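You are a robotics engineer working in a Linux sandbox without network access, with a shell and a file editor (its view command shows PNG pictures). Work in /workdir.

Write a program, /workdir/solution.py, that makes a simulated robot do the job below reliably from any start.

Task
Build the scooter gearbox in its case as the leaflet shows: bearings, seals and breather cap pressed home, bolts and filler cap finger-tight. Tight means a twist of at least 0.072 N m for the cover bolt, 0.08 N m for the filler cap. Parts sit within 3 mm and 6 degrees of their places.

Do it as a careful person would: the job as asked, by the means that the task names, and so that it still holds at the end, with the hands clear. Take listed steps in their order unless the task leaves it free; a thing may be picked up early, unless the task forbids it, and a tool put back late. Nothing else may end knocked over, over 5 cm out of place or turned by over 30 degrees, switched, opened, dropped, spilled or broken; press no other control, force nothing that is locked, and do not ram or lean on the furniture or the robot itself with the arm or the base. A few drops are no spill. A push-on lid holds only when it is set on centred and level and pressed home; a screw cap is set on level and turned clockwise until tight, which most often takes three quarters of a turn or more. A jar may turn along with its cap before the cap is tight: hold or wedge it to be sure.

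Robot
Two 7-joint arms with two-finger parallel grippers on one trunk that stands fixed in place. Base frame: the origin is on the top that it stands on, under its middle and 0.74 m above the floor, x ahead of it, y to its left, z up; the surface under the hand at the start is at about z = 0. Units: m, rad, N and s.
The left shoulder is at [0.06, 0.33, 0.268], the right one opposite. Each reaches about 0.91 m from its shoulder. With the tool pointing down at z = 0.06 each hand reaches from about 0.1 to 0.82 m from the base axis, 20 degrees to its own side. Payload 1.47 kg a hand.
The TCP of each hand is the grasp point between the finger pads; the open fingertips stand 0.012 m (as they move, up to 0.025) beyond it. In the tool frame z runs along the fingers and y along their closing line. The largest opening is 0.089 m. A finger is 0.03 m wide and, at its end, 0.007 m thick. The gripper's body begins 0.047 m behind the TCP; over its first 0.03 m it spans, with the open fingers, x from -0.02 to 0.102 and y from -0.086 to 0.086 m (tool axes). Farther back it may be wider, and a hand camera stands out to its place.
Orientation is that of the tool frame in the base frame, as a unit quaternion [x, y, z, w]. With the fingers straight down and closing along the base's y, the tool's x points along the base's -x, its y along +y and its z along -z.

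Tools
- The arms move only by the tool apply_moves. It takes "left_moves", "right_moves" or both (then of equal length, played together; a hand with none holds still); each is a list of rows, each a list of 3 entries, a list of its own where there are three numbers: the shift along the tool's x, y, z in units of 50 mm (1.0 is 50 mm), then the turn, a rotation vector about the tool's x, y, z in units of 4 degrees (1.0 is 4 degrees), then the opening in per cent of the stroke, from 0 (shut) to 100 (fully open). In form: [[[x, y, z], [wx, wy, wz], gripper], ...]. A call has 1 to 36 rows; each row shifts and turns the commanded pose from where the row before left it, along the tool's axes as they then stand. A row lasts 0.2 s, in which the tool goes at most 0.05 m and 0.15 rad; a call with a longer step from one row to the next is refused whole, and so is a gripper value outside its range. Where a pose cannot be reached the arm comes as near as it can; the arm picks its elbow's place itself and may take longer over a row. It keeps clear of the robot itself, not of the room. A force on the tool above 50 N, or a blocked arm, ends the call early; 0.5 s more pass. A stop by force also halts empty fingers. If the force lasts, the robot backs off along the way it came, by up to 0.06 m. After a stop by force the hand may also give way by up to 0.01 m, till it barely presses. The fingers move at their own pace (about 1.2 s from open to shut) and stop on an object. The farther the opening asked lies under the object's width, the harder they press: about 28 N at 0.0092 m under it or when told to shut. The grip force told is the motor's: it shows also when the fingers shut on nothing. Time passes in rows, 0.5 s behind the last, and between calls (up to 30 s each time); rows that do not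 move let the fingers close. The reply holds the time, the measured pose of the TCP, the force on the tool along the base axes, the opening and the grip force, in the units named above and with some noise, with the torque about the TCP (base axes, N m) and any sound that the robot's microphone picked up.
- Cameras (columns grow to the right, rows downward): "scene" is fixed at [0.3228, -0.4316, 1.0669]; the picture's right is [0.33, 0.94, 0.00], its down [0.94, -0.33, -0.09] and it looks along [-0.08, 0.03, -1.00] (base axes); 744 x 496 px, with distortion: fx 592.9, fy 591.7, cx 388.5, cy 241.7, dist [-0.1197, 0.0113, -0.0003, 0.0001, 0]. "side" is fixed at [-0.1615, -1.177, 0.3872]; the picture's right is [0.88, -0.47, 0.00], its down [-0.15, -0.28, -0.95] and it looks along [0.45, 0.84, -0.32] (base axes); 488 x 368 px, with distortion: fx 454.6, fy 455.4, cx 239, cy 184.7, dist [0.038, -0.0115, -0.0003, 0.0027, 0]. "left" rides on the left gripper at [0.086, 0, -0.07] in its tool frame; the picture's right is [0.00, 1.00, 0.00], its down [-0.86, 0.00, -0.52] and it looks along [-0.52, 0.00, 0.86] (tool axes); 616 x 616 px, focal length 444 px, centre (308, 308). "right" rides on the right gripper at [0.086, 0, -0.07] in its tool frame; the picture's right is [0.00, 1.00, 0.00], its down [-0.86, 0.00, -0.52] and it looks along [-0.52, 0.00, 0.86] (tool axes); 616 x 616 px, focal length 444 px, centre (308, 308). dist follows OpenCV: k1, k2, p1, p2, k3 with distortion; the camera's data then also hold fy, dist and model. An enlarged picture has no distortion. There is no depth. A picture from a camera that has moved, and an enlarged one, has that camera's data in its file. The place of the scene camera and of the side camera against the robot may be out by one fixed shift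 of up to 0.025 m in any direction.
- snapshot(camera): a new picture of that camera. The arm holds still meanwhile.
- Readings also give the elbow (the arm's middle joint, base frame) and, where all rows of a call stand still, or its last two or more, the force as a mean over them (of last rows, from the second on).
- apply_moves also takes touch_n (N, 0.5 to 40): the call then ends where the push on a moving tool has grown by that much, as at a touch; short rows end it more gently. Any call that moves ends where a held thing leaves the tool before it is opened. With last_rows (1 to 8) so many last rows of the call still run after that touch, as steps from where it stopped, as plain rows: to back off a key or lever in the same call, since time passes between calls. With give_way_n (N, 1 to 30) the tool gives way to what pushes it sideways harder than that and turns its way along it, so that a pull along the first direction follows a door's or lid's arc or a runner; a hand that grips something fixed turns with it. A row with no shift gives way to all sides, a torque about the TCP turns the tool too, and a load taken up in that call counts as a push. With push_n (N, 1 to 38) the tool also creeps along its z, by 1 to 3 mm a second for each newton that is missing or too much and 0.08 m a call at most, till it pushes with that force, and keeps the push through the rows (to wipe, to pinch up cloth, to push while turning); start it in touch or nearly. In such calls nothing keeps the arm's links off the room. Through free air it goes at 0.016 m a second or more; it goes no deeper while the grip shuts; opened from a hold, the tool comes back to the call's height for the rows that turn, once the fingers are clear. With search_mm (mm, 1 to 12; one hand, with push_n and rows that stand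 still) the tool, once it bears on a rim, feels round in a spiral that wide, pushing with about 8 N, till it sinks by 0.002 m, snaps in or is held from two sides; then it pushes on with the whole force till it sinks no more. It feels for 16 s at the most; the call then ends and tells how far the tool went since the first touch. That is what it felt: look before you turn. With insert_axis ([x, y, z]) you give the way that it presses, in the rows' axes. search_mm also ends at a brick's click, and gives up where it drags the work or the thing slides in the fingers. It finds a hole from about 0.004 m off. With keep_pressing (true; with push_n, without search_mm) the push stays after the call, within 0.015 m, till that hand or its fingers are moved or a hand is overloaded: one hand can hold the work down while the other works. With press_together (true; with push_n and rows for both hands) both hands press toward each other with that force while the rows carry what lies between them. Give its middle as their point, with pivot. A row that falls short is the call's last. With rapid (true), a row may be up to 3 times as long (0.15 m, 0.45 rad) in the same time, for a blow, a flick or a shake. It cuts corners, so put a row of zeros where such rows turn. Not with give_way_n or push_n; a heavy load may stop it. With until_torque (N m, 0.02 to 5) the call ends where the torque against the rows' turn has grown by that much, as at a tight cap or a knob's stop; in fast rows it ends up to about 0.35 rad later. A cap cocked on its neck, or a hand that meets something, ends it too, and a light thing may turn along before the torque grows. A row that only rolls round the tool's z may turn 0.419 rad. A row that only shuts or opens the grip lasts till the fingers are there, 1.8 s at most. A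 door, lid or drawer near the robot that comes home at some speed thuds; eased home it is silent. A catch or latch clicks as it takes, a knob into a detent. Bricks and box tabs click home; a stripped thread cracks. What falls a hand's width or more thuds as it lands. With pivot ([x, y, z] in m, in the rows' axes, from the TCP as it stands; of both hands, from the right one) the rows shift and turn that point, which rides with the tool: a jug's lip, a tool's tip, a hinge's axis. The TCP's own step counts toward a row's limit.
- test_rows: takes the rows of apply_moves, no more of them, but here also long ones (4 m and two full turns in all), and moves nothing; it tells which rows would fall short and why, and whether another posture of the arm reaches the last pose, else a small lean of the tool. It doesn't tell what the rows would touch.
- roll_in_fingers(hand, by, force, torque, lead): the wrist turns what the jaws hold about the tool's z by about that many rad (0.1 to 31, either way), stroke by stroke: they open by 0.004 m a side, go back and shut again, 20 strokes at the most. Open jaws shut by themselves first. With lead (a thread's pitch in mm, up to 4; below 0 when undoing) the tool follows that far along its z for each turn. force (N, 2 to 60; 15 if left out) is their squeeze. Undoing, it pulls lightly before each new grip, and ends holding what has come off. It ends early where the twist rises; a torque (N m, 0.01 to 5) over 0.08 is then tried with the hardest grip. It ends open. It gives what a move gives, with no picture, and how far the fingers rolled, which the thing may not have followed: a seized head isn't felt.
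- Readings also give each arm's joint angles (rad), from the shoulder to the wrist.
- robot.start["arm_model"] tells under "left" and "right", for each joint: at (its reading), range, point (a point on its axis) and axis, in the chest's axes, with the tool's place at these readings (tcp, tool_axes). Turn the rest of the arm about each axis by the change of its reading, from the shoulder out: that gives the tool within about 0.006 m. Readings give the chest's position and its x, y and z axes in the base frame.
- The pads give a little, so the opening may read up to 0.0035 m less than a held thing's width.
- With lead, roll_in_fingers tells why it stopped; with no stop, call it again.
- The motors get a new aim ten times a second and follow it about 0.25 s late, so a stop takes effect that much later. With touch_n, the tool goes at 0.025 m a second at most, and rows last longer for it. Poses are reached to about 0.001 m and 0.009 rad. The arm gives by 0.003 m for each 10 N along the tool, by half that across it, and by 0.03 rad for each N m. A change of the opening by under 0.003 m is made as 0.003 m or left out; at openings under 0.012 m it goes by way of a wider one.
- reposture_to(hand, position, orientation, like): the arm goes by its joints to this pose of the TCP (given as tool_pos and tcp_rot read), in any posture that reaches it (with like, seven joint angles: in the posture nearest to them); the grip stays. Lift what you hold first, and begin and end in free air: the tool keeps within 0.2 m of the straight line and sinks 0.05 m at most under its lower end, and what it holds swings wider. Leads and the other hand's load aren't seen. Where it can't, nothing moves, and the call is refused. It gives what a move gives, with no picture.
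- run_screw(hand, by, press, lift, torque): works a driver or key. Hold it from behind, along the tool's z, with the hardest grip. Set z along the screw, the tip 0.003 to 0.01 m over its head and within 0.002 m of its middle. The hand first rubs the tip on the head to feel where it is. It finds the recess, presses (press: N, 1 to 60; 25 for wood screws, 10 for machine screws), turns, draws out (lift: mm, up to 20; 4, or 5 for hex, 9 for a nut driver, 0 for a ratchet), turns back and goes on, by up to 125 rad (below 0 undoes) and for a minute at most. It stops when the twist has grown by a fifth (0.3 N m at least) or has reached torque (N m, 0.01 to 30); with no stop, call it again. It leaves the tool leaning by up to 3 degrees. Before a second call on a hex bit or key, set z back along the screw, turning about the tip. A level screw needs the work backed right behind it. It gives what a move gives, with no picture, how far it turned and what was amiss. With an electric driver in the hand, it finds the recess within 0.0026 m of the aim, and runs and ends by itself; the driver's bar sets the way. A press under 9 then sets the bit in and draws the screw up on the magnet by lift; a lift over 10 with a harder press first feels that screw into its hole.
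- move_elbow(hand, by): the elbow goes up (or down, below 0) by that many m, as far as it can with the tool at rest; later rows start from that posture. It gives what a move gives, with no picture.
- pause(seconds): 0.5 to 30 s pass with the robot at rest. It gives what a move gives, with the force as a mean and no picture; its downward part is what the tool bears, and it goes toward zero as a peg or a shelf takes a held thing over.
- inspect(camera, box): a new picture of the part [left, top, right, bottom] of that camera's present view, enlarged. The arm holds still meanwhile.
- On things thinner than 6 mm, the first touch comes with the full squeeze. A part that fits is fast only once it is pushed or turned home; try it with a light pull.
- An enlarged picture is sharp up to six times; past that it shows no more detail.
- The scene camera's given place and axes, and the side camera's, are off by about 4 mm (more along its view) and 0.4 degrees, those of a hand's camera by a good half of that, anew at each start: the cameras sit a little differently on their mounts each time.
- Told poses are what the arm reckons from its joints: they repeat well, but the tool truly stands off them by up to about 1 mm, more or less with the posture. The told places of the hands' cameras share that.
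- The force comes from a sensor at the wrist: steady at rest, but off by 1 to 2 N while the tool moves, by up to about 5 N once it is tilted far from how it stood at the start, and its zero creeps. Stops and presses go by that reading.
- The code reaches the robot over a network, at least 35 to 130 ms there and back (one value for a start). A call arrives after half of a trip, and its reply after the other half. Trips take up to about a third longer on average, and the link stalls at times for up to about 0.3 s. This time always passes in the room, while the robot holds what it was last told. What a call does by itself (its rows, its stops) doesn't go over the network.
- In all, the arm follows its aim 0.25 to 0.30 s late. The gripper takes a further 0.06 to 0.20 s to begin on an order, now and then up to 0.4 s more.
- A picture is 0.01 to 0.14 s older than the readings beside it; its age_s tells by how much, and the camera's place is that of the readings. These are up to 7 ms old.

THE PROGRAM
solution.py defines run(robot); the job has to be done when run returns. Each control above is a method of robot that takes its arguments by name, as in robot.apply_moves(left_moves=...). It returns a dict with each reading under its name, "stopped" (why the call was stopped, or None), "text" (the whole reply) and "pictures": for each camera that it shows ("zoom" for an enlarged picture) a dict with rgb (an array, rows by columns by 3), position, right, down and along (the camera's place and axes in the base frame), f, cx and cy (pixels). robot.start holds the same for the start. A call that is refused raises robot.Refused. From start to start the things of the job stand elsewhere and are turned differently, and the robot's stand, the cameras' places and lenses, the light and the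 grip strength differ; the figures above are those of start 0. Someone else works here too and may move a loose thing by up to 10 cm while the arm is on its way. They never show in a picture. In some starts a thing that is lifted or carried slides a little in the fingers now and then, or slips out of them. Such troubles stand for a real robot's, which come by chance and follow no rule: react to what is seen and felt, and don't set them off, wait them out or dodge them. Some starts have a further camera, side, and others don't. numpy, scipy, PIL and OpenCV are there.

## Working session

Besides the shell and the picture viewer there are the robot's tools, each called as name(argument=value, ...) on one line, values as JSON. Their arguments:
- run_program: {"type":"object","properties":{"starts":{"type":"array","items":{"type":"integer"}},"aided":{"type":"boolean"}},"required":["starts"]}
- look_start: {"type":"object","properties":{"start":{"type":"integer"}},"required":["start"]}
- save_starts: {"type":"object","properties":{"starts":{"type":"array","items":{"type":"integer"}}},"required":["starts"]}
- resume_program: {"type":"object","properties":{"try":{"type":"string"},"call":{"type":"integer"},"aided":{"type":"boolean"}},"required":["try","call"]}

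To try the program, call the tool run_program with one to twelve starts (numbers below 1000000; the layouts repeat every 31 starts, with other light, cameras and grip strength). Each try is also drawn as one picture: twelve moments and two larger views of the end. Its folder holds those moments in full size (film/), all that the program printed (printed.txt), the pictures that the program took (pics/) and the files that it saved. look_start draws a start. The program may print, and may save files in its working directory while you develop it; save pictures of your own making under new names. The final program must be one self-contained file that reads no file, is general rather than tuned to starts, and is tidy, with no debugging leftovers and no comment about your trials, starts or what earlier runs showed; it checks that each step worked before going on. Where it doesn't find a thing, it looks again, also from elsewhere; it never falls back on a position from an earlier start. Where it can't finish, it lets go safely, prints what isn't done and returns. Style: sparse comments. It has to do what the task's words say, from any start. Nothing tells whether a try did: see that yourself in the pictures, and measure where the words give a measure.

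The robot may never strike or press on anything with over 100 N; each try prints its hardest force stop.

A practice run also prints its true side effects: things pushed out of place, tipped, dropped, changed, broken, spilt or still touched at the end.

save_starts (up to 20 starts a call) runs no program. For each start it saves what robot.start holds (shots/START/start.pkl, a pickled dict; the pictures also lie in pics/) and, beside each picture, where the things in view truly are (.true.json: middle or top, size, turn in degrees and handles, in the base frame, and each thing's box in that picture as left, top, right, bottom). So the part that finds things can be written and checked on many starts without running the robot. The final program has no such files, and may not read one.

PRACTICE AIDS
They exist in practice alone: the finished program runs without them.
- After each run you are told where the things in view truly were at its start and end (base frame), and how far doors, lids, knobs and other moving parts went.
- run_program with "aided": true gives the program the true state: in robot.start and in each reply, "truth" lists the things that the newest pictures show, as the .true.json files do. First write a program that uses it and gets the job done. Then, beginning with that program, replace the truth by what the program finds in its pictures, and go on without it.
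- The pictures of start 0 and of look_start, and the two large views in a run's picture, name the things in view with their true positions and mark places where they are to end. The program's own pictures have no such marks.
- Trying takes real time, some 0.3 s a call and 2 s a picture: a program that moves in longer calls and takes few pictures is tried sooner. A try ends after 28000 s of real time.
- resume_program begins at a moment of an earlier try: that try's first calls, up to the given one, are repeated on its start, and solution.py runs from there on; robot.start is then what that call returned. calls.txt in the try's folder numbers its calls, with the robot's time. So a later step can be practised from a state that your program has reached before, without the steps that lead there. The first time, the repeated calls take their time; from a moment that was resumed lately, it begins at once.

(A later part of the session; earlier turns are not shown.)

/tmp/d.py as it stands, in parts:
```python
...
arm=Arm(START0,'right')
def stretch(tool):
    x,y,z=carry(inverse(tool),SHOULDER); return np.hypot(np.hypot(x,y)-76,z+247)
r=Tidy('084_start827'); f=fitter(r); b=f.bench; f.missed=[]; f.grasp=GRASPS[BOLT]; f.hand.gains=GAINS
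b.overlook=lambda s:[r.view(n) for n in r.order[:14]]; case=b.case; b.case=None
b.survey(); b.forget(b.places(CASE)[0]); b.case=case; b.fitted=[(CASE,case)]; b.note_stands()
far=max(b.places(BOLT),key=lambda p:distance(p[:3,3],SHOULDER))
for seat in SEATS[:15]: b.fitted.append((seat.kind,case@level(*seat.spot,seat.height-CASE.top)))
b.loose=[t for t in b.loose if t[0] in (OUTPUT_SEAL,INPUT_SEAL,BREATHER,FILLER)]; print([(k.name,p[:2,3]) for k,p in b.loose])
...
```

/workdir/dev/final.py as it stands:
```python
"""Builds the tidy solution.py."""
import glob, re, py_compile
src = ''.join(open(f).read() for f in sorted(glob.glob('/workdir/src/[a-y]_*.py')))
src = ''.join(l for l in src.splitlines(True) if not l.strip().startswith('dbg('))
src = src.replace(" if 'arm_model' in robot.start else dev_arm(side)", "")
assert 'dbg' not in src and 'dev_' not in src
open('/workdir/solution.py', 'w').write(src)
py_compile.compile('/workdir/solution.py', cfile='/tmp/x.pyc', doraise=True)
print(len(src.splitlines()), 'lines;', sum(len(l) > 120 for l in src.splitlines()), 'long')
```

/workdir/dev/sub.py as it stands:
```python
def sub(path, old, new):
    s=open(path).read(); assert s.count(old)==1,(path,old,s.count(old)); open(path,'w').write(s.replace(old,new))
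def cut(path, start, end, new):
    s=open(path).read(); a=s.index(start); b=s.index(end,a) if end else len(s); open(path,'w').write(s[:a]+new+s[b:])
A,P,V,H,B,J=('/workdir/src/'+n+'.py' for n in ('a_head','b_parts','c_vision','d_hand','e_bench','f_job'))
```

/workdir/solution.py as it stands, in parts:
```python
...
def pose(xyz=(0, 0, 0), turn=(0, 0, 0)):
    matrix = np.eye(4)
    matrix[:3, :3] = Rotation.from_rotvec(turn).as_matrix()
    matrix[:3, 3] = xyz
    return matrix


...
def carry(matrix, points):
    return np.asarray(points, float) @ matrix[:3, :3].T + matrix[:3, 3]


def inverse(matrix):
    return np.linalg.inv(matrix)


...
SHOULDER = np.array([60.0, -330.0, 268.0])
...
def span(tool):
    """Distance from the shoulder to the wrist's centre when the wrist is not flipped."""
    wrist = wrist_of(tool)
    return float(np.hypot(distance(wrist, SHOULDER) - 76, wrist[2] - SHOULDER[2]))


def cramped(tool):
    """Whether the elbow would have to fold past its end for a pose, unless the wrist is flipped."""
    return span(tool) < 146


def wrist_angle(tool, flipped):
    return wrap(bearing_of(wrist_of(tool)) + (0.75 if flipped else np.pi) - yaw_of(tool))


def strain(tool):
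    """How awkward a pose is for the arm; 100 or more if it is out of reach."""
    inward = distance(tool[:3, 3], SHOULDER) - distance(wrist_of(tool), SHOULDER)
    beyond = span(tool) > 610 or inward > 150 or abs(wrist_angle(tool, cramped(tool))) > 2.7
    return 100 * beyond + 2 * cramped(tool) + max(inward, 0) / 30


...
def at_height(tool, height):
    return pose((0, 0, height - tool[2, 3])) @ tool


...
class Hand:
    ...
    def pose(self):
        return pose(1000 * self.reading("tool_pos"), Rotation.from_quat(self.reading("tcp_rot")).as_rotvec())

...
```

```bash
cd /workdir && python - <<'E'
exec(open('/workdir/dev/sub.py').read())
sub(H,'''def cramped(tool):''','''def stretch(tool):
    """Distance from the shoulder to the wrist's centre while the tool travels high over a pose."""
    x, y, z = carry(inverse(at_height(tool, 260)), SHOULDER)
    return float(np.hypot(np.hypot(x, y) - 76, z + 247))


def cramped(tool):''')
sub(H,'''    beyond = span(tool) > 610 or inward > 150 or abs(wrist_angle(tool, cramped(tool))) > 2.7
''','''    beyond = span(tool) > 610 or stretch(tool) > 630 or inward > 150 or abs(wrist_angle(tool, cramped(tool))) > 2.7
''')
E
sed -i '/^def stretch/,+1d' /tmp/d.py; python /tmp/d.py | grep -A1 "^rest" | cut -c1-200; python dev/final.py && python dev/lint.py | grep -v shadows | head; diff /tmp/solution_084.py solution.py
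```

```text
rest [ 488.14 -720.32   36.  ] 90.0 [ 488.14 -738.02   46.56] [ 0.    0.34 -0.94] [ 488.14 -822.5   278.67] strain 0.0 576.6789188346978 627.8719601038755 627.8719601038755 4.509201621965943
[-0.98  0.73  0.23  0.91  0.1   1.76  0.79] 0.04675198466092639
--
rest [ 488.14 -720.32   36.  ] 90.0 [ 488.14 -738.02   46.56] [ 0.    0.34 -0.94] [ 488.14 -822.5   278.67] strain 0.0 576.6789188346979 627.8719601038754 627.8719601038754 4.5092016219659286
[-0.98  0.73  0.23  0.91  0.1   1.76  0.79] 0.04675200883080152
2015 lines; 0 long
unused ['run']
[]
29a30,33
> class Jammed(Trouble):
>     """A part did not go into its seat."""
> 
> 
730a735,740
> def stretch(tool):
>     """Distance from the shoulder to the wrist's centre while the tool travels high over a pose."""
>     x, y, z = carry(inverse(at_height(tool, 260)), SHOULDER)
>     return float(np.hypot(np.hypot(x, y) - 76, z + 247))
> 
> 
743c753
<     beyond = span(tool) > 610 or inward > 150 or abs(wrist_angle(tool, cramped(tool))) > 2.7
---
>     beyond = span(tool) > 610 or stretch(tool) > 630 or inward > 150 or abs(wrist_angle(tool, cramped(tool))) > 2.7
1532c1542,1543
<         if kind.height < 3 and hand.left_at is not None:
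---
>         lies_flat = kind is WASHER or kind is GASKET and (self.missed or carry(known, (*self.grasp.spot, 0))[2] < 5)
>         if lies_flat and hand.left_at is not None:
1561,1562c1572
<         if self.grasp.pitch:
<             hand.shift(z=-2.5, step=1.5, touch_n=2)
---
>         if self.grasp.pitch and hand.shift(z=-4, step=1.5, touch_n=2):
1647a1658,1659
>         if self.kind is GASKET and tip_reach(hand.opening) - self.held[2, 3] > seat.stop + 2.3:
>             raise Trouble("the gasket has slid up between the fingers")
1695c1707
<                 raise Trouble(f"the {self.kind.name} does not go into its seat")
---
>                 raise Jammed(f"the {self.kind.name} does not go into its seat")
1727a1740,1741
>         if kind.flanged:
>             fits.append(measure(view, kind, guesses[-1], 6, leeway(kind, 2, 2, 0.05)))
1870a1885,1895
>     def square_up(self):
>         """Lines the gasket up with the wall under it by pinching both together on each long side."""
>         hand = self.hand
>         for side in (-1, 1):
>             grasp, yaw = replace(self.grasp, spot=(14, 50 * side)), yaw_of(hand.pose)
>             tool = grasp.tool_at(self.home, yaw + wrap(yaw_of(self.home) + 2 * side * DEG - yaw, np.pi))
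>             hand.asked = grasp.opening
>             hand.through([at_height(each, 160) for each in (hand.aim, tool)])
>             self.close_on(GASKET, tool, grasp.width, 2.5, 3)
>             self.let_go(6)
> 
1919c1944,1946
<         if seat.takes(place, self.home):
---
>         if kind is GASKET and np.linalg.norm((place - self.home) @ (*self.grasp.spot, 0, 1)) < 5:
>             self.square_up()
>         elif seat.takes(place, self.home):
1944c1971,1972
<         for _ in range(15):
---
>         patience = 15
>         while patience > 0:
1948a1977
>                 patience -= 4 if isinstance(trouble, Jammed) else 1
```

```bash
cd /workdir && cp solution.py /tmp/solution_089.py; rm -rf src_089; cp -r src src_089; grep -c "dbg\|dev_" solution.py
```

```text
0
```

run_program(starts=[836,837,838,839,840,841,842,843,844,845,846,847])

```text
start 836: the program ran to its end; ended at 2245 s after 1232 calls; force stops 0; side effects: none; picture: runs/089_start836/film.png
truly, at the start (base frame, m): input shaft middle [0.399, -0.324, 0.047], turned -84.0 degrees; countershaft middle [0.408, -0.408, 0.032], turned -84.0 degrees; output shaft middle [0.417, -0.493, 0.052], turned -84.0 degrees; final gear middle [0.247, -0.643, 0.011], turned -86.0 degrees; thrust washer middle [0.379, -0.557, 0.015], turned -105.0 degrees; hollow dowel middle [0.098, -0.649, 0.009], turned -73.0 degrees; hollow dowel middle [0.384, -0.729, 0.009], turned -124.0 degrees; case gasket middle [0.35, -0.109, 0.013], turned -100.0 degrees; gearbox cover middle [0.126, -0.164, 0.009], turned -90.0 degrees; small ball bearing middle [0.11, -0.508, 0.005], turned -70.0 degrees; medium ball bearing middle [0.078, -0.594, 0.006], turned -109.0 degrees; large ball bearing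 middle [0.139, -0.758, 0.006], turned -92.0 degrees; cover bolt middle [0.428, -0.639, 0.018], turned -91.0 degrees; cover bolt middle [0.428, -0.675, 0.018], turned -91.0 degrees; cover bolt middle [0.427, -0.711, 0.018], turned -91.0 degrees; cover bolt middle [0.426, -0.747, 0.018], turned -91.0 degrees
truly, at the end (base frame, m): input shaft middle [0.24, -0.373, 0.059], turned -94.0 degrees; countershaft middle [0.24, -0.423, 0.045], turned -100.0 degrees; output shaft middle [0.24, -0.477, 0.066], turned -95.0 degrees; final gear middle [0.24, -0.477, 0.054], turned -72.0 degrees; thrust washer middle [0.24, -0.423, 0.059], turned -97.0 degrees; hollow dowel middle [0.298, -0.413, 0.065], turned -24.0 degrees; hollow dowel middle [0.179, -0.475, 0.065], turned -110.0 degrees; case gasket middle [0.239, -0.432, 0.065], turned -90.0 degrees; gearbox cover middle [0.239, -0.432, 0.074], turned -90.0 degrees; small ball bearing middle [0.24, -0.373, 0.021], turned -11.0 degrees; medium ball bearing middle [0.24, -0.423, 0.022], turned -65.0 degrees; large ball bearing middle [0.24, -0.477, 0.022], turned -53.0 degrees; cover bolt middle [0.205, -0.343, 0.064], turned -92.0 degrees; cover bolt middle [0.285, -0.518, 0.064], turned -67.0 degrees; cover bolt middle [0.195, -0.518, 0.064], turned -67.0 degrees; cover bolt middle [0.275, -0.343, 0.064], turned -31.0 degrees
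the part slipped out of the fingers; starting over
the bolt had to be set right; starting over
the part slipped out of the fingers; starting over
the bolt had to be set right; starting over
The gearbox is assembled.

start 837: the program ran to its end; ended at 1899 s after 975 calls; force stops 0; side effects: none; picture: runs/089_start837/film.png
truly, at the start (base frame, m): input shaft middle [0.417, -0.317, 0.047], turned -87.0 degrees; countershaft middle [0.422, -0.402, 0.032], turned -87.0 degrees; output shaft middle [0.427, -0.486, 0.052], turned -87.0 degrees; final gear middle [0.273, -0.648, 0.011], turned -94.0 degrees; thrust washer middle [0.386, -0.597, 0.015], turned -106.0 degrees; hollow dowel middle [0.117, -0.6, 0.009], turned -68.0 degrees; hollow dowel middle [0.203, -0.604, 0.009], turned -57.0 degrees; case gasket middle [0.375, -0.154, 0.013], turned -97.0 degrees; gearbox cover middle [0.176, -0.138, 0.009], turned -68.0 degrees; small ball bearing middle [0.156, -0.641, 0.005], turned -98.0 degrees; medium ball bearing middle [0.157, -0.718, 0.006], turned -82.0 degrees; large ball bearing middle [0.07, -0.696, 0.006], turned -77.0 degrees; cover bolt middle [0.448, -0.548, 0.018], turned -88.0 degrees; cover bolt middle [0.45, -0.583, 0.018], turned -88.0 degrees; cover bolt middle [0.451, -0.619, 0.018], turned -88.0 degrees; cover bolt middle [0.453, -0.655, 0.018], turned -88.0 degrees
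truly, at the end (base frame, m): input shaft middle [0.24, -0.373, 0.059], turned -105.0 degrees; countershaft middle [0.24, -0.423, 0.045], turned -100.0 degrees; output shaft middle [0.24, -0.477, 0.066], turned -97.0 degrees; final gear middle [0.24, -0.477, 0.054], turned -80.0 degrees; thrust washer middle [0.24, -0.423, 0.059], turned -88.0 degrees; hollow dowel middle [0.298, -0.413, 0.065], turned -14.0 degrees; hollow dowel middle [0.179, -0.475, 0.065], turned -42.0 degrees; case gasket middle [0.239, -0.432, 0.065], turned -90.0 degrees; gearbox cover middle [0.239, -0.432, 0.074], turned -90.0 degrees; small ball bearing middle [0.24, -0.373, 0.021], turned -15.0 degrees; medium ball bearing middle [0.24, -0.423, 0.022], turned -33.0 degrees; large ball bearing middle [0.24, -0.477, 0.022], turned -26.0 degrees; cover bolt middle [0.205, -0.343, 0.064], turned 29.0 degrees; cover bolt middle [0.285, -0.518, 0.064], turned 10.0 degrees; cover bolt middle [0.195, -0.518, 0.064], turned -108.0 degrees; cover bolt middle [0.275, -0.343, 0.064], turned -157.0 degrees
The gearbox is assembled.

start 838: the program ran to its end; ended at 1950 s after 1037 calls; force stops 0; side effects: none; picture: runs/089_start838/film.png
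truly, at the start (base frame, m): input shaft middle [0.447, -0.351, 0.047], turned -98.0 degrees; countershaft middle [0.435, -0.435, 0.032], turned -98.0 degrees; output shaft middle [0.423, -0.519, 0.052], turned -98.0 degrees; final gear middle [0.32, -0.622, 0.011], turned -81.0 degrees; thrust washer middle [0.422, -0.604, 0.015], turned -97.0 degrees; hollow dowel middle [0.211, -0.712, 0.009], turned -81.0 degrees; hollow dowel middle [0.303, -0.702, 0.009], turned -112.0 degrees; case gasket middle [0.438, -0.191, 0.013], turned -89.0 degrees; gearbox cover middle [0.222, -0.161, 0.009], turned -56.0 degrees; small ball bearing middle [0.174, -0.603, 0.005], turned -121.0 degrees; medium ball bearing middle [0.108, -0.604, 0.006], turned -60.0 degrees; large ball bearing middle [0.147, -0.731, 0.006], turned -123.0 degrees; cover bolt middle [0.481, -0.64, 0.018], turned -83.0 degrees; cover bolt middle [0.485, -0.676, 0.018], turned -83.0 degrees; cover bolt middle [0.489, -0.712, 0.018], turned -83.0 degrees; cover bolt middle [0.494, -0.747, 0.018], turned -83.0 degrees
truly, at the end (base frame, m): input shaft middle [0.29, -0.373, 0.059], turned -105.0 degrees; countershaft middle [0.29, -0.423, 0.045], turned -110.0 degrees; output shaft middle [0.29, -0.477, 0.066], turned -108.0 degrees; final gear middle [0.29, -0.477, 0.054], turned -60.0 degrees; thrust washer middle [0.29, -0.423, 0.059], turned -92.0 degrees; hollow dowel middle [0.348, -0.413, 0.065], turned -25.0 degrees; hollow dowel middle [0.229, -0.475, 0.065], turned -96.0 degrees; case gasket middle [0.289, -0.432, 0.065], turned -90.0 degrees; gearbox cover middle [0.289, -0.432, 0.074], turned -90.0 degrees; small ball bearing middle [0.29, -0.373, 0.021], turned 37.0 degrees; medium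 ball bearing middle [0.29, -0.423, 0.022], turned 0.0 degrees; large ball bearing middle [0.29, -0.477, 0.022], turned -73.0 degrees; cover bolt middle [0.255, -0.343, 0.064], turned -152.0 degrees; cover bolt middle [0.335, -0.518, 0.064], turned 7.0 degrees; cover bolt middle [0.245, -0.518, 0.064], turned -143.0 degrees; cover bolt middle [0.325, -0.343, 0.064], turned 31.0 degrees
the small bearing has been pushed askew in the fingers; starting over
the part slipped out of the fingers; starting over
The gearbox is assembled.

start 839: the program ran to its end; ended at 1910 s after 995 calls; force stops 0; side effects: none; picture: runs/089_start839/film.png
truly, at the start (base frame, m): input shaft middle [0.431, -0.323, 0.047], turned -94.0 degrees; countershaft middle [0.426, -0.408, 0.032], turned -94.0 degrees; output shaft middle [0.421, -0.493, 0.052], turned -94.0 degrees; final gear middle [0.282, -0.614, 0.011], turned -94.0 degrees; thrust washer middle [0.38, -0.594, 0.015], turned -106.0 degrees; hollow dowel middle [0.351, -0.709, 0.009], turned -114.0 degrees; hollow dowel middle [0.199, -0.616, 0.009], turned -100.0 degrees; case gasket middle [0.425, -0.153, 0.013], turned -99.0 degrees; gearbox cover middle [0.231, -0.172, 0.009], turned -77.0 degrees; small ball bearing middle [0.144, -0.549, 0.005], turned -109.0 degrees; medium ball bearing middle [0.18, -0.696, 0.006], turned -82.0 degrees; large ball bearing middle [0.122, -0.65, 0.006], turned -89.0 degrees; cover bolt middle [0.493, -0.612, 0.018], turned -101.0 degrees; cover bolt middle [0.486, -0.647, 0.018], turned -101.0 degrees; cover bolt middle [0.479, -0.682, 0.018], turned -101.0 degrees; cover bolt middle [0.472, -0.718, 0.018], turned -101.0 degrees
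truly, at the end (base frame, m): input shaft middle [0.29, -0.373, 0.059], turned -101.0 degrees; countershaft middle [0.29, -0.423, 0.045], turned -100.0 degrees; output shaft middle [0.29, -0.477, 0.066], turned -102.0 degrees; final gear middle [0.29, -0.477, 0.054], turned -70.0 degrees; thrust washer middle [0.29, -0.423, 0.059], turned -83.0 degrees; hollow dowel middle [0.229, -0.475, 0.065], turned -138.0 degrees; hollow dowel middle [0.348, -0.413, 0.065], turned -55.0 degrees; case gasket middle [0.289, -0.432, 0.065], turned -90.0 degrees; gearbox cover middle [0.289, -0.432, 0.074], turned -90.0 degrees; small ball bearing middle [0.29, -0.373, 0.021], turned -61.0 degrees; medium ball bearing middle [0.29, -0.423, 0.022], turned -38.0 degrees; large ball bearing middle [0.29, -0.477, 0.022], turned -41.0 degrees; cover bolt middle [0.255, -0.343, 0.064], turned -33.0 degrees; cover bolt middle [0.335, -0.518, 0.064], turned 12.0 degrees; cover bolt middle [0.245, -0.518, 0.064], turned -77.0 degrees; cover bolt middle [0.325, -0.343, 0.064], turned 134.0 degrees
the fingers missed the small bearing; starting over
the part slipped out of the fingers; starting over
The gearbox is assembled.

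start 840: the program ran to its end; ended at 2132 s after 1139 calls; force stops 0; side effects: none; picture: runs/089_start840/film.png
truly, at the start (base frame, m): input shaft middle [0.426, -0.343, 0.047], turned -90.0 degrees; countershaft middle [0.427, -0.428, 0.032], turned -90.0 degrees; output shaft middle [0.427, -0.513, 0.052], turned -90.0 degrees; final gear middle [0.233, -0.627, 0.011], turned -90.0 degrees; thrust washer middle [0.337, -0.602, 0.015], turned -90.0 degrees; hollow dowel middle [0.122, -0.721, 0.009], turned -57.0 degrees; hollow dowel middle [0.39, -0.665, 0.009], turned -106.0 degrees; case gasket middle [0.388, -0.173, 0.013], turned -90.0 degrees; gearbox cover middle [0.156, -0.135, 0.009], turned -108.0 degrees; small ball bearing middle [0.108, -0.505, 0.005], turned -106.0 degrees; medium ball bearing middle [0.06, -0.588, 0.006], turned -86.0 degrees; large ball bearing middle [0.014, -0.686, 0.006], turned -63.0 degrees; cover bolt middle [0.451, -0.576, 0.018], turned -96.0 degrees; cover bolt middle [0.447, -0.612, 0.018], turned -96.0 degrees; cover bolt middle [0.444, -0.648, 0.018], turned -96.0 degrees; cover bolt middle [0.44, -0.683, 0.018], turned -96.0 degrees
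truly, at the end (base frame, m): input shaft middle [0.24, -0.373, 0.059], turned -101.0 degrees; countershaft middle [0.24, -0.423, 0.045], turned -100.0 degrees; output shaft middle [0.24, -0.477, 0.066], turned -99.0 degrees; final gear middle [0.241, -0.477, 0.054], turned -70.0 degrees; thrust washer middle [0.24, -0.423, 0.059], turned -90.0 degrees; hollow dowel middle [0.298, -0.413, 0.065], turned 8.0 degrees; hollow dowel middle [0.179, -0.475, 0.065], turned -81.0 degrees; case gasket middle [0.239, -0.432, 0.065], turned -90.0 degrees; gearbox cover middle [0.239, -0.432, 0.074], turned -90.0 degrees; small ball bearing middle [0.24, -0.373, 0.021], turned -45.0 degrees; medium ball bearing middle [0.24, -0.423, 0.022], turned -26.0 degrees; large ball bearing middle [0.24, -0.477, 0.022], turned -3.0 degrees; cover bolt middle [0.205, -0.343, 0.064], turned -37.0 degrees; cover bolt middle [0.285, -0.518, 0.064], turned 27.0 degrees; cover bolt middle [0.195, -0.518, 0.064], turned -97.0 degrees; cover bolt middle [0.275, -0.343, 0.064], turned -146.0 degrees
the fingers missed the cover; starting over
the part slipped out of the fingers; starting over
the part slipped out of the fingers; starting over
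the bolt had to be set right; starting over
the bolt had to be set right; starting over
The gearbox is assembled.

start 841: the program ran to its end; ended at 1860 s after 952 calls; force stops 0; side effects: none; picture: runs/089_start841/film.png
truly, at the start (base frame, m): input shaft middle [0.436, -0.334, 0.047], turned -100.0 degrees; countershaft middle [0.421, -0.418, 0.032], turned -100.0 degrees; output shaft middle [0.407, -0.502, 0.052], turned -100.0 degrees; final gear middle [0.238, -0.627, 0.011], turned -94.0 degrees; thrust washer middle [0.348, -0.591, 0.015], turned -104.0 degrees; hollow dowel middle [0.168, -0.754, 0.009], turned -73.0 degrees; hollow dowel middle [0.16, -0.612, 0.009], turned -83.0 degrees; case gasket middle [0.36, -0.117, 0.013], turned -79.0 degrees; gearbox cover middle [0.17, -0.163, 0.009], turned -99.0 degrees; small ball bearing middle [0.091, -0.494, 0.005], turned -99.0 degrees; medium ball bearing middle [0.133, -0.683, 0.006], turned -69.0 degrees; large ball bearing middle [0.023, -0.671, 0.006], turned -119.0 degrees; cover bolt middle [0.411, -0.611, 0.018], turned -80.0 degrees; cover bolt middle [0.417, -0.647, 0.018], turned -80.0 degrees; cover bolt middle [0.423, -0.682, 0.018], turned -80.0 degrees; cover bolt middle [0.429, -0.718, 0.018], turned -80.0 degrees
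truly, at the end (base frame, m): input shaft middle [0.24, -0.373, 0.059], turned -101.0 degrees; countershaft middle [0.24, -0.423, 0.045], turned -110.0 degrees; output shaft middle [0.24, -0.477, 0.066], turned -110.0 degrees; final gear middle [0.24, -0.477, 0.054], turned -70.0 degrees; thrust washer middle [0.24, -0.423, 0.059], turned -82.0 degrees; hollow dowel middle [0.179, -0.475, 0.065], turned -47.0 degrees; hollow dowel middle [0.298, -0.413, 0.065], turned -28.0 degrees; case gasket middle [0.239, -0.432, 0.065], turned -90.0 degrees; gearbox cover middle [0.239, -0.432, 0.074], turned -90.0 degrees; small ball bearing middle [0.24, -0.373, 0.021], turned -27.0 degrees; medium ball bearing middle [0.24, -0.423, 0.022], turned -18.0 degrees; large ball bearing middle [0.24, -0.477, 0.022], turned -59.0 degrees; cover bolt middle [0.205, -0.343, 0.064], turned -92.0 degrees; cover bolt middle [0.285, -0.518, 0.064], turned -48.0 degrees; cover bolt middle [0.195, -0.518, 0.064], turned 89.0 degrees; cover bolt middle [0.275, -0.343, 0.064], turned 32.0 degrees
The gearbox is assembled.

start 842: the program ran to its end; ended at 1958 s after 975 calls; force stops 0; side effects: none; picture: runs/089_start842/film.png
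truly, at the start (base frame, m): input shaft middle [0.41, -0.347, 0.047], turned -96.0 degrees; countershaft middle [0.401, -0.432, 0.032], turned -96.0 degrees; output shaft middle [0.393, -0.517, 0.052], turned -96.0 degrees; final gear middle [0.249, -0.641, 0.011], turned -70.0 degrees; thrust washer middle [0.349, -0.602, 0.015], turned -86.0 degrees; hollow dowel middle [0.213, -0.725, 0.009], turned -108.0 degrees; hollow dowel middle [0.286, -0.723, 0.009], turned -74.0 degrees; case gasket middle [0.361, -0.119, 0.013], turned -79.0 degrees; gearbox cover middle [0.18, -0.164, 0.009], turned -93.0 degrees; small ball bearing middle [0.023, -0.497, 0.005], turned -113.0 degrees; medium ball bearing middle [0.127, -0.682, 0.006], turned -116.0 degrees; large ball bearing middle [0.054, -0.651, 0.006], turned -65.0 degrees; cover bolt middle [0.415, -0.602, 0.018], turned -89.0 degrees; cover bolt middle [0.415, -0.638, 0.018], turned -89.0 degrees; cover bolt middle [0.416, -0.674, 0.018], turned -89.0 degrees; cover bolt middle [0.417, -0.71, 0.018], turned -89.0 degrees
truly, at the end (base frame, m): input shaft middle [0.24, -0.373, 0.059], turned -106.0 degrees; countershaft middle [0.24, -0.423, 0.045], turned -110.0 degrees; output shaft middle [0.24, -0.477, 0.066], turned -105.0 degrees; final gear middle [0.241, -0.477, 0.054], turned -49.0 degrees; thrust washer middle [0.24, -0.423, 0.059], turned -82.0 degrees; hollow dowel middle [0.298, -0.413, 0.065], turned -62.0 degrees; hollow dowel middle [0.179, -0.475, 0.065], turned -79.0 degrees; case gasket middle [0.239, -0.432, 0.065], turned -90.0 degrees; gearbox cover middle [0.239, -0.432, 0.074], turned -90.0 degrees; small ball bearing middle [0.24, -0.373, 0.021], turned -24.0 degrees; medium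 ball bearing middle [0.24, -0.423, 0.022], turned -74.0 degrees; large ball bearing middle [0.24, -0.477, 0.022], turned -14.0 degrees; cover bolt middle [0.205, -0.343, 0.064], turned -159.0 degrees; cover bolt middle [0.285, -0.518, 0.064], turned -48.0 degrees; cover bolt middle [0.195, -0.518, 0.064], turned 82.0 degrees; cover bolt middle [0.275, -0.343, 0.064], turned -27.0 degrees
the medium bearing is no longer where it was; starting over
The gearbox is assembled.

start 843: the program ran to its end; ended at 1841 s after 922 calls; force stops 0; side effects: none; picture: runs/089_start843/film.png
truly, at the start (base frame, m): input shaft middle [0.416, -0.34, 0.047], turned -76.0 degrees; countershaft middle [0.437, -0.422, 0.032], turned -76.0 degrees; output shaft middle [0.458, -0.505, 0.052], turned -76.0 degrees; final gear middle [0.285, -0.607, 0.011], turned -93.0 degrees; thrust washer middle [0.468, -0.593, 0.015], turned -82.0 degrees; hollow dowel middle [0.255, -0.717, 0.009], turned -68.0 degrees; hollow dowel middle [0.226, -0.679, 0.009], turned -62.0 degrees; case gasket middle [0.428, -0.163, 0.013], turned -95.0 degrees; gearbox cover middle [0.227, -0.181, 0.009], turned -81.0 degrees; small ball bearing middle [0.178, -0.51, 0.005], turned -81.0 degrees; medium ball bearing middle [0.144, -0.664, 0.006], turned -104.0 degrees; large ball bearing middle [0.182, -0.735, 0.006], turned -109.0 degrees; cover bolt middle [0.463, -0.665, 0.018], turned -91.0 degrees; cover bolt middle [0.463, -0.701, 0.018], turned -91.0 degrees; cover bolt middle [0.462, -0.737, 0.018], turned -91.0 degrees; cover bolt middle [0.462, -0.773, 0.018], turned -91.0 degrees
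truly, at the end (base frame, m): input shaft middle [0.29, -0.373, 0.059], turned -83.0 degrees; countershaft middle [0.29, -0.423, 0.045], turned -80.0 degrees; output shaft middle [0.29, -0.477, 0.066], turned -84.0 degrees; final gear middle [0.29, -0.477, 0.054], turned -70.0 degrees; thrust washer middle [0.29, -0.423, 0.059], turned -90.0 degrees; hollow dowel middle [0.229, -0.475, 0.065], turned -43.0 degrees; hollow dowel middle [0.348, -0.413, 0.065], turned -17.0 degrees; case gasket middle [0.289, -0.432, 0.065], turned -90.0 degrees; gearbox cover middle [0.289, -0.432, 0.074], turned -90.0 degrees; small ball bearing middle [0.29, -0.373, 0.021], turned -19.0 degrees; medium ball bearing middle [0.29, -0.423, 0.022], turned -54.0 degrees; large ball bearing middle [0.29, -0.477, 0.022], turned -68.0 degrees; cover bolt middle [0.255, -0.343, 0.064], turned 10.0 degrees; cover bolt middle [0.335, -0.518, 0.064], turned 119.0 degrees; cover bolt middle [0.245, -0.518, 0.064], turned 97.0 degrees; cover bolt middle [0.325, -0.343, 0.064], turned 132.0 degrees
The gearbox is assembled.

start 844: the program ran to its end; ended at 1910 s after 962 calls; force stops 0; side effects: none; picture: runs/089_start844/film.png
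truly, at the start (base frame, m): input shaft middle [0.385, -0.353, 0.047], turned -77.0 degrees; countershaft middle [0.405, -0.435, 0.032], turned -77.0 degrees; output shaft middle [0.425, -0.518, 0.052], turned -77.0 degrees; final gear middle [0.236, -0.642, 0.011], turned -72.0 degrees; thrust washer middle [0.354, -0.595, 0.015], turned -99.0 degrees; hollow dowel middle [0.238, -0.725, 0.009], turned -80.0 degrees; hollow dowel middle [0.321, -0.728, 0.009], turned -107.0 degrees; case gasket middle [0.339, -0.105, 0.013], turned -89.0 degrees; gearbox cover middle [0.122, -0.148, 0.009], turned -91.0 degrees; small ball bearing middle [0.128, -0.544, 0.005], turned -106.0 degrees; medium ball bearing middle [0.066, -0.597, 0.006], turned -89.0 degrees; large ball bearing middle [0.059, -0.656, 0.006], turned -96.0 degrees; cover bolt middle [0.412, -0.606, 0.018], turned -87.0 degrees; cover bolt middle [0.414, -0.642, 0.018], turned -87.0 degrees; cover bolt middle [0.416, -0.678, 0.018], turned -87.0 degrees; cover bolt middle [0.418, -0.714, 0.018], turned -87.0 degrees
truly, at the end (base frame, m): input shaft middle [0.24, -0.373, 0.059], turned -87.0 degrees; countershaft middle [0.24, -0.423, 0.045], turned -90.0 degrees; output shaft middle [0.24, -0.477, 0.066], turned -86.0 degrees; final gear middle [0.24, -0.477, 0.054], turned -50.0 degrees; thrust washer middle [0.24, -0.423, 0.059], turned -85.0 degrees; hollow dowel middle [0.298, -0.413, 0.065], turned 15.0 degrees; hollow dowel middle [0.179, -0.475, 0.065], turned -112.0 degrees; case gasket middle [0.239, -0.432, 0.065], turned -90.0 degrees; gearbox cover middle [0.238, -0.432, 0.074], turned -90.0 degrees; small ball bearing middle [0.24, -0.373, 0.021], turned -46.0 degrees; medium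 ball bearing middle [0.24, -0.423, 0.022], turned -61.0 degrees; large ball bearing middle [0.24, -0.477, 0.022], turned -45.0 degrees; cover bolt middle [0.205, -0.343, 0.064], turned -154.0 degrees; cover bolt middle [0.285, -0.518, 0.064], turned 109.0 degrees; cover bolt middle [0.195, -0.518, 0.064], turned 78.0 degrees; cover bolt middle [0.275, -0.343, 0.064], turned -20.0 degrees
The gearbox is assembled.

start 845: the program ran to its end; ended at 1827 s after 934 calls; force stops 0; side effects: none; picture: runs/089_start845/film.png
truly, at the start (base frame, m): input shaft middle [0.396, -0.318, 0.047], turned -99.0 degrees; countershaft middle [0.384, -0.402, 0.032], turned -99.0 degrees; output shaft middle [0.371, -0.486, 0.052], turned -99.0 degrees; final gear middle [0.256, -0.629, 0.011], turned -92.0 degrees; thrust washer middle [0.359, -0.576, 0.015], turned -96.0 degrees; hollow dowel middle [0.154, -0.705, 0.009], turned -87.0 degrees; hollow dowel middle [0.205, -0.708, 0.009], turned -100.0 degrees; case gasket middle [0.367, -0.17, 0.013], turned -91.0 degrees; gearbox cover middle [0.15, -0.144, 0.009], turned -99.0 degrees; small ball bearing middle [0.041, -0.525, 0.005], turned -102.0 degrees; medium ball bearing middle [0.132, -0.649, 0.006], turned -88.0 degrees; large ball bearing middle [0.119, -0.752, 0.006], turned -92.0 degrees; cover bolt middle [0.415, -0.562, 0.018], turned -91.0 degrees; cover bolt middle [0.414, -0.598, 0.018], turned -91.0 degrees; cover bolt middle [0.413, -0.634, 0.018], turned -91.0 degrees; cover bolt middle [0.412, -0.67, 0.018], turned -91.0 degrees
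truly, at the end (base frame, m): input shaft middle [0.24, -0.373, 0.059], turned -117.0 degrees; countershaft middle [0.24, -0.423, 0.045], turned -110.0 degrees; output shaft middle [0.24, -0.477, 0.066], turned -108.0 degrees; final gear middle [0.24, -0.477, 0.054], turned -79.0 degrees; thrust washer middle [0.24, -0.423, 0.059], turned -82.0 degrees; hollow dowel middle [0.298, -0.413, 0.065], turned -33.0 degrees; hollow dowel middle [0.179, -0.475, 0.065], turned -86.0 degrees; case gasket middle [0.238, -0.432, 0.065], turned -90.0 degrees; gearbox cover middle [0.239, -0.432, 0.074], turned -90.0 degrees; small ball bearing middle [0.24, -0.373, 0.021], turned -21.0 degrees; medium ball bearing middle [0.24, -0.423, 0.022], turned -48.0 degrees; large ball bearing middle [0.24, -0.477, 0.022], turned -53.0 degrees; cover bolt middle [0.205, -0.343, 0.064], turned -107.0 degrees; cover bolt middle [0.285, -0.518, 0.064], turned -49.0 degrees; cover bolt middle [0.195, -0.518, 0.064], turned 84.0 degrees; cover bolt middle [0.275, -0.343, 0.064], turned -170.0 degrees
The gearbox is assembled.

start 846: the program ran to its end; ended at 1926 s after 1059 calls; force stops 0; side effects: none; picture: runs/089_start846/film.png
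truly, at the start (base frame, m): input shaft middle [0.444, -0.337, 0.047], turned -90.0 degrees; countershaft middle [0.445, -0.422, 0.032], turned -90.0 degrees; output shaft middle [0.445, -0.507, 0.052], turned -90.0 degrees; final gear middle [0.3, -0.619, 0.011], turned -102.0 degrees; thrust washer middle [0.399, -0.598, 0.015], turned -83.0 degrees; hollow dowel middle [0.211, -0.641, 0.009], turned -95.0 degrees; hollow dowel middle [0.196, -0.739, 0.009], turned -59.0 degrees; case gasket middle [0.384, -0.112, 0.013], turned -88.0 degrees; gearbox cover middle [0.174, -0.143, 0.009], turned -54.0 degrees; small ball bearing middle [0.181, -0.529, 0.005], turned -101.0 degrees; medium ball bearing middle [0.074, -0.544, 0.006], turned -120.0 degrees; large ball bearing middle [0.13, -0.679, 0.006], turned -89.0 degrees; cover bolt middle [0.482, -0.631, 0.018], turned -80.0 degrees; cover bolt middle [0.489, -0.666, 0.018], turned -80.0 degrees; cover bolt middle [0.495, -0.702, 0.018], turned -80.0 degrees; cover bolt middle [0.501, -0.737, 0.018], turned -80.0 degrees
truly, at the end (base frame, m): input shaft middle [0.29, -0.373, 0.059], turned -102.0 degrees; countershaft middle [0.29, -0.423, 0.045], turned -100.0 degrees; output shaft middle [0.29, -0.477, 0.066], turned -100.0 degrees; final gear middle [0.29, -0.477, 0.054], turned -91.0 degrees; thrust washer middle [0.29, -0.423, 0.059], turned -81.0 degrees; hollow dowel middle [0.348, -0.413, 0.065], turned -50.0 degrees; hollow dowel middle [0.229, -0.475, 0.065], turned -24.0 degrees; case gasket middle [0.288, -0.432, 0.065], turned -90.0 degrees; gearbox cover middle [0.289, -0.432, 0.074], turned -90.0 degrees; small ball bearing middle [0.29, -0.373, 0.021], turned -51.0 degrees; medium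 ball bearing middle [0.29, -0.423, 0.022], turned -61.0 degrees; large ball bearing middle [0.29, -0.477, 0.022], turned -28.0 degrees; cover bolt middle [0.255, -0.343, 0.064], turned 5.0 degrees; cover bolt middle [0.335, -0.518, 0.064], turned -23.0 degrees; cover bolt middle [0.245, -0.518, 0.064], turned -175.0 degrees; cover bolt middle [0.325, -0.343, 0.064], turned 31.0 degrees
the large bearing is no longer where it was; starting over
the bolt hangs askew in the fingers; starting over
The gearbox is assembled.

start 847: the program ran to its end; ended at 1843 s after 999 calls; force stops 0; side effects: none; picture: runs/089_start847/film.png
truly, at the start (base frame, m): input shaft middle [0.432, -0.319, 0.047], turned -90.0 degrees; countershaft middle [0.432, -0.404, 0.032], turned -90.0 degrees; output shaft middle [0.433, -0.489, 0.052], turned -90.0 degrees; final gear middle [0.249, -0.617, 0.011], turned -102.0 degrees; thrust washer middle [0.355, -0.595, 0.015], turned -118.0 degrees; hollow dowel middle [0.151, -0.611, 0.009], turned -85.0 degrees; hollow dowel middle [0.189, -0.729, 0.009], turned -82.0 degrees; case gasket middle [0.39, -0.154, 0.013], turned -93.0 degrees; gearbox cover middle [0.211, -0.195, 0.009], turned -79.0 degrees; small ball bearing middle [0.065, -0.482, 0.005], turned -94.0 degrees; medium ball bearing middle [0.093, -0.587, 0.006], turned -112.0 degrees; large ball bearing middle [0.017, -0.626, 0.006], turned -94.0 degrees; cover bolt middle [0.417, -0.64, 0.018], turned -76.0 degrees; cover bolt middle [0.426, -0.675, 0.018], turned -76.0 degrees; cover bolt middle [0.435, -0.71, 0.018], turned -76.0 degrees; cover bolt middle [0.444, -0.745, 0.018], turned -76.0 degrees
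truly, at the end (base frame, m): input shaft middle [0.24, -0.373, 0.059], turned -109.0 degrees; countershaft middle [0.24, -0.423, 0.045], turned -20.0 degrees; output shaft middle [0.24, -0.477, 0.066], turned -89.0 degrees; final gear middle [0.24, -0.477, 0.054], turned -79.0 degrees; thrust washer middle [0.24, -0.423, 0.059], turned -97.0 degrees; hollow dowel middle [0.298, -0.413, 0.065], turned -30.0 degrees; hollow dowel middle [0.179, -0.475, 0.065], turned -57.0 degrees; case gasket middle [0.239, -0.432, 0.065], turned -90.0 degrees; gearbox cover middle [0.239, -0.432, 0.074], turned -90.0 degrees; small ball bearing middle [0.24, -0.373, 0.021], turned 88.0 degrees; medium ball bearing middle [0.24, -0.423, 0.022], turned -50.0 degrees; large ball bearing middle [0.24, -0.477, 0.022], turned -35.0 degrees; cover bolt middle [0.205, -0.343, 0.064], turned 85.0 degrees; cover bolt middle [0.285, -0.518, 0.064], turned -49.0 degrees; cover bolt middle [0.195, -0.518, 0.064], turned -23.0 degrees; cover bolt middle [0.275, -0.343, 0.064], turned -138.0 degrees
The gearbox is assembled.
```

```bash
cd /workdir && cmp solution.py /tmp/solution_089.py && echo same && python dev/ends.py 089 /tmp/ends089.png; ls -la /tmp/ends089.png; cat dev/ends.py; ls
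```

```text
same
-rw-r--r-- 1 agent agent 2513239 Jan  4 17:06 /tmp/ends089.png
import sys,glob,cv2,numpy as np
ims=[]
for d in sorted(glob.glob(f'/workdir/runs/{sys.argv[1]}_*')):
    im=cv2.imread(d+'/film.png')[600:1000,760:1160].copy()
    cv2.putText(im,d[-3:],(5,390),0,0.8,(255,255,255),2); ims.append(im)
while len(ims)%4: ims.append(ims[0]*0)
cv2.imwrite(sys.argv[2],np.vstack([np.hstack(ims[i:i+4]) for i in range(0,len(ims),4)]))
dev
pics
runs
shots
solution.py
src
src_051
src_053
src_061
src_070
src_084
src_089
src_old
src_pre52
start0
```

View /tmp/ends089.png

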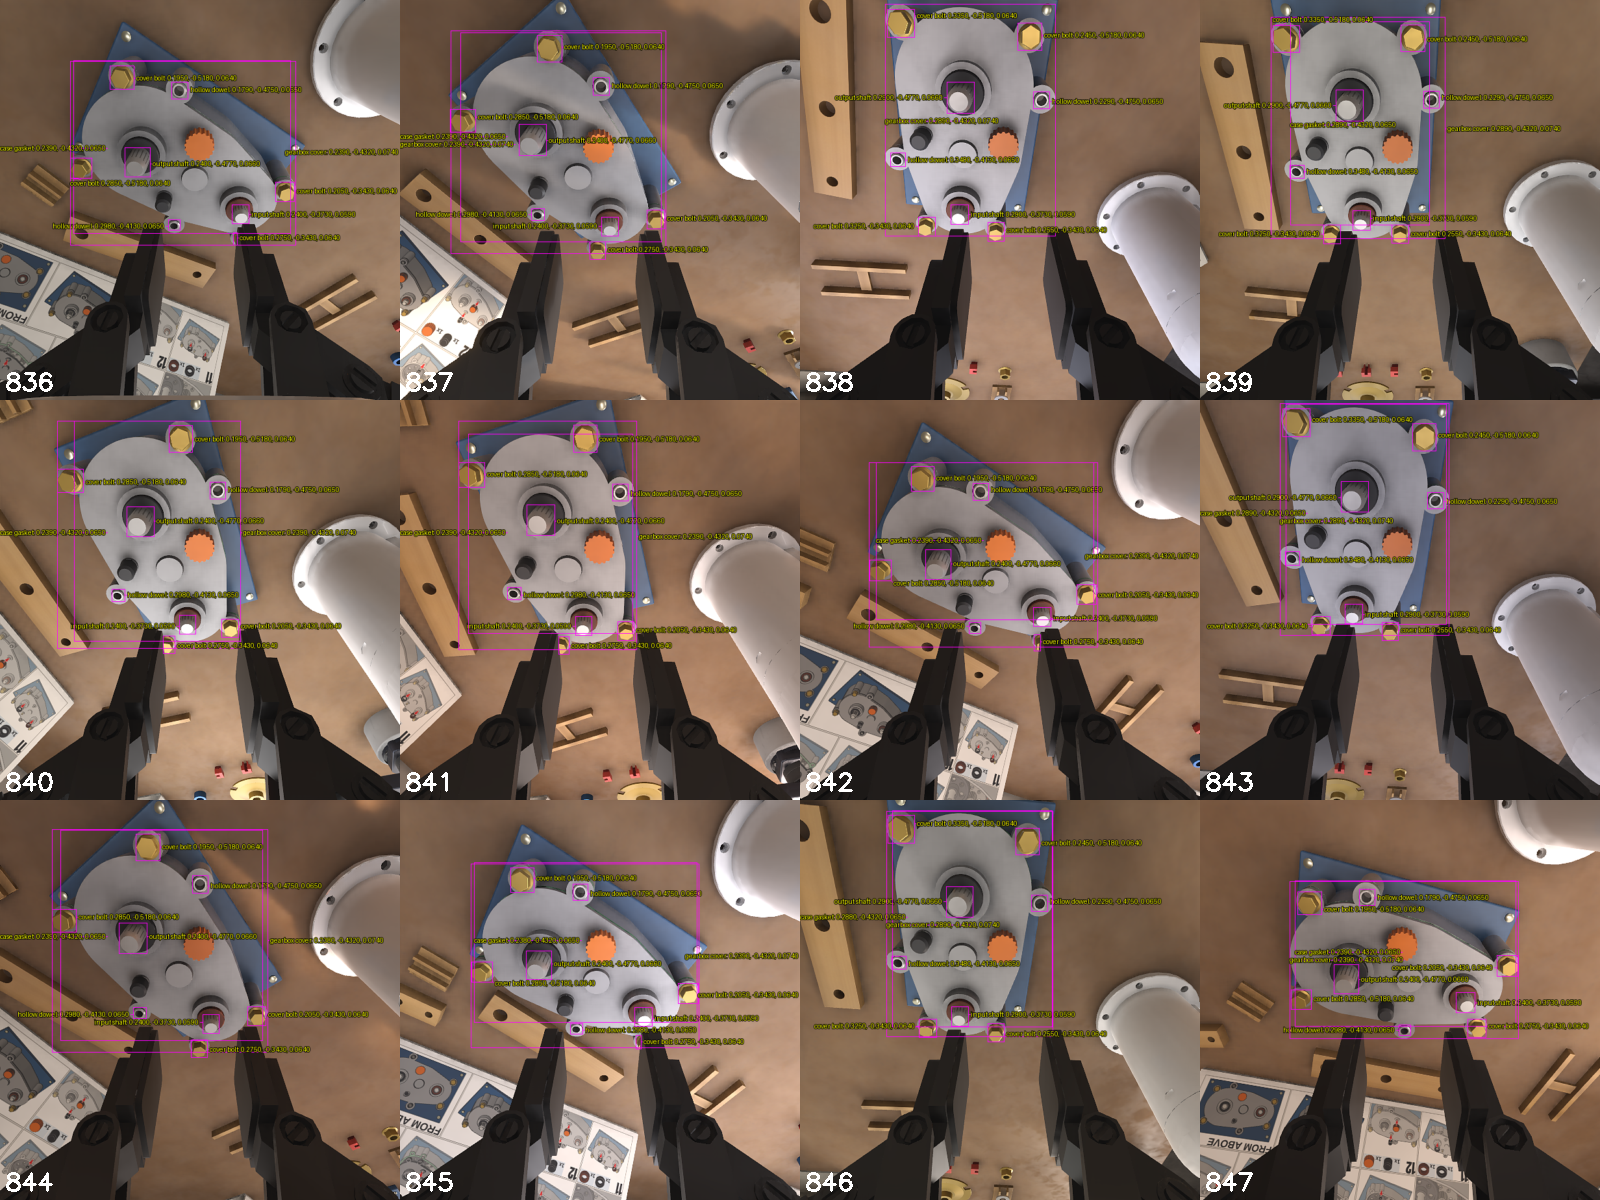

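```bash
cd /workdir && ls -d runs/089_*; for d in runs/089_*; do echo "== $d"; cat $d/printed.txt | tail -20; done; ls runs/089_*836*; ls runs/089_*836*/film
```

```text
runs/089_start836
runs/089_start837
runs/089_start838
runs/089_start839
runs/089_start840
runs/089_start841
runs/089_start842
runs/089_start843
runs/089_start844
runs/089_start845
runs/089_start846
runs/089_start847
== runs/089_start836
the part slipped out of the fingers; starting over
the bolt had to be set right; starting over
the part slipped out of the fingers; starting over
the bolt had to be set right; starting over
The gearbox is assembled.
== runs/089_start837
The gearbox is assembled.
== runs/089_start838
the small bearing has been pushed askew in the fingers; starting over
the part slipped out of the fingers; starting over
The gearbox is assembled.
== runs/089_start839
the fingers missed the small bearing; starting over
the part slipped out of the fingers; starting over
The gearbox is assembled.
== runs/089_start840
the fingers missed the cover; starting over
the part slipped out of the fingers; starting over
the part slipped out of the fingers; starting over
the bolt had to be set right; starting over
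the bolt had to be set right; starting over
The gearbox is assembled.
== runs/089_start841
The gearbox is assembled.
== runs/089_start842
the medium bearing is no longer where it was; starting over
The gearbox is assembled.
== runs/089_start843
The gearbox is assembled.
== runs/089_start844
The gearbox is assembled.
== runs/089_start845
The gearbox is assembled.
== runs/089_start846
the large bearing is no longer where it was; starting over
the bolt hangs askew in the fingers; starting over
The gearbox is assembled.
== runs/089_start847
The gearbox is assembled.
calls.txt
film
film.png
pics
printed.txt
solution.py
00_0s.png
01_80s.png
02_121s.png
03_193s.png
04_298s.png
05_459s.png
06_634s.png
07_969s.png
08_1291s.png
09_1588s.png
10_1910s.png
11_2245s.png
```

```bash
cd /workdir && cmp solution.py runs/089_start847/solution.py && echo "same as run"; grep -nE "open\(|imread|imwrite|pickle|np\.(load|save)|truth|dbg|TODO" solution.py; grep -nE "^(import|from) " solution.py; grep -c "#" solution.py; python -c "import ast;ast.parse(open('solution.py').read());print('ok')"
```

```text
same as run
5:from contextlib import suppress
6:from dataclasses import dataclass, replace
7:from functools import cache, cached_property, partial
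8:from itertools import combinations, permutations, product
9:from operator import itemgetter
11:import cv2
12:import numpy as np
13:from scipy import ndimage
14:from scipy.optimize import least_squares
15:from scipy.spatial.distance import cdist
16:from scipy.spatial.transform import Rotation
15
ok
```

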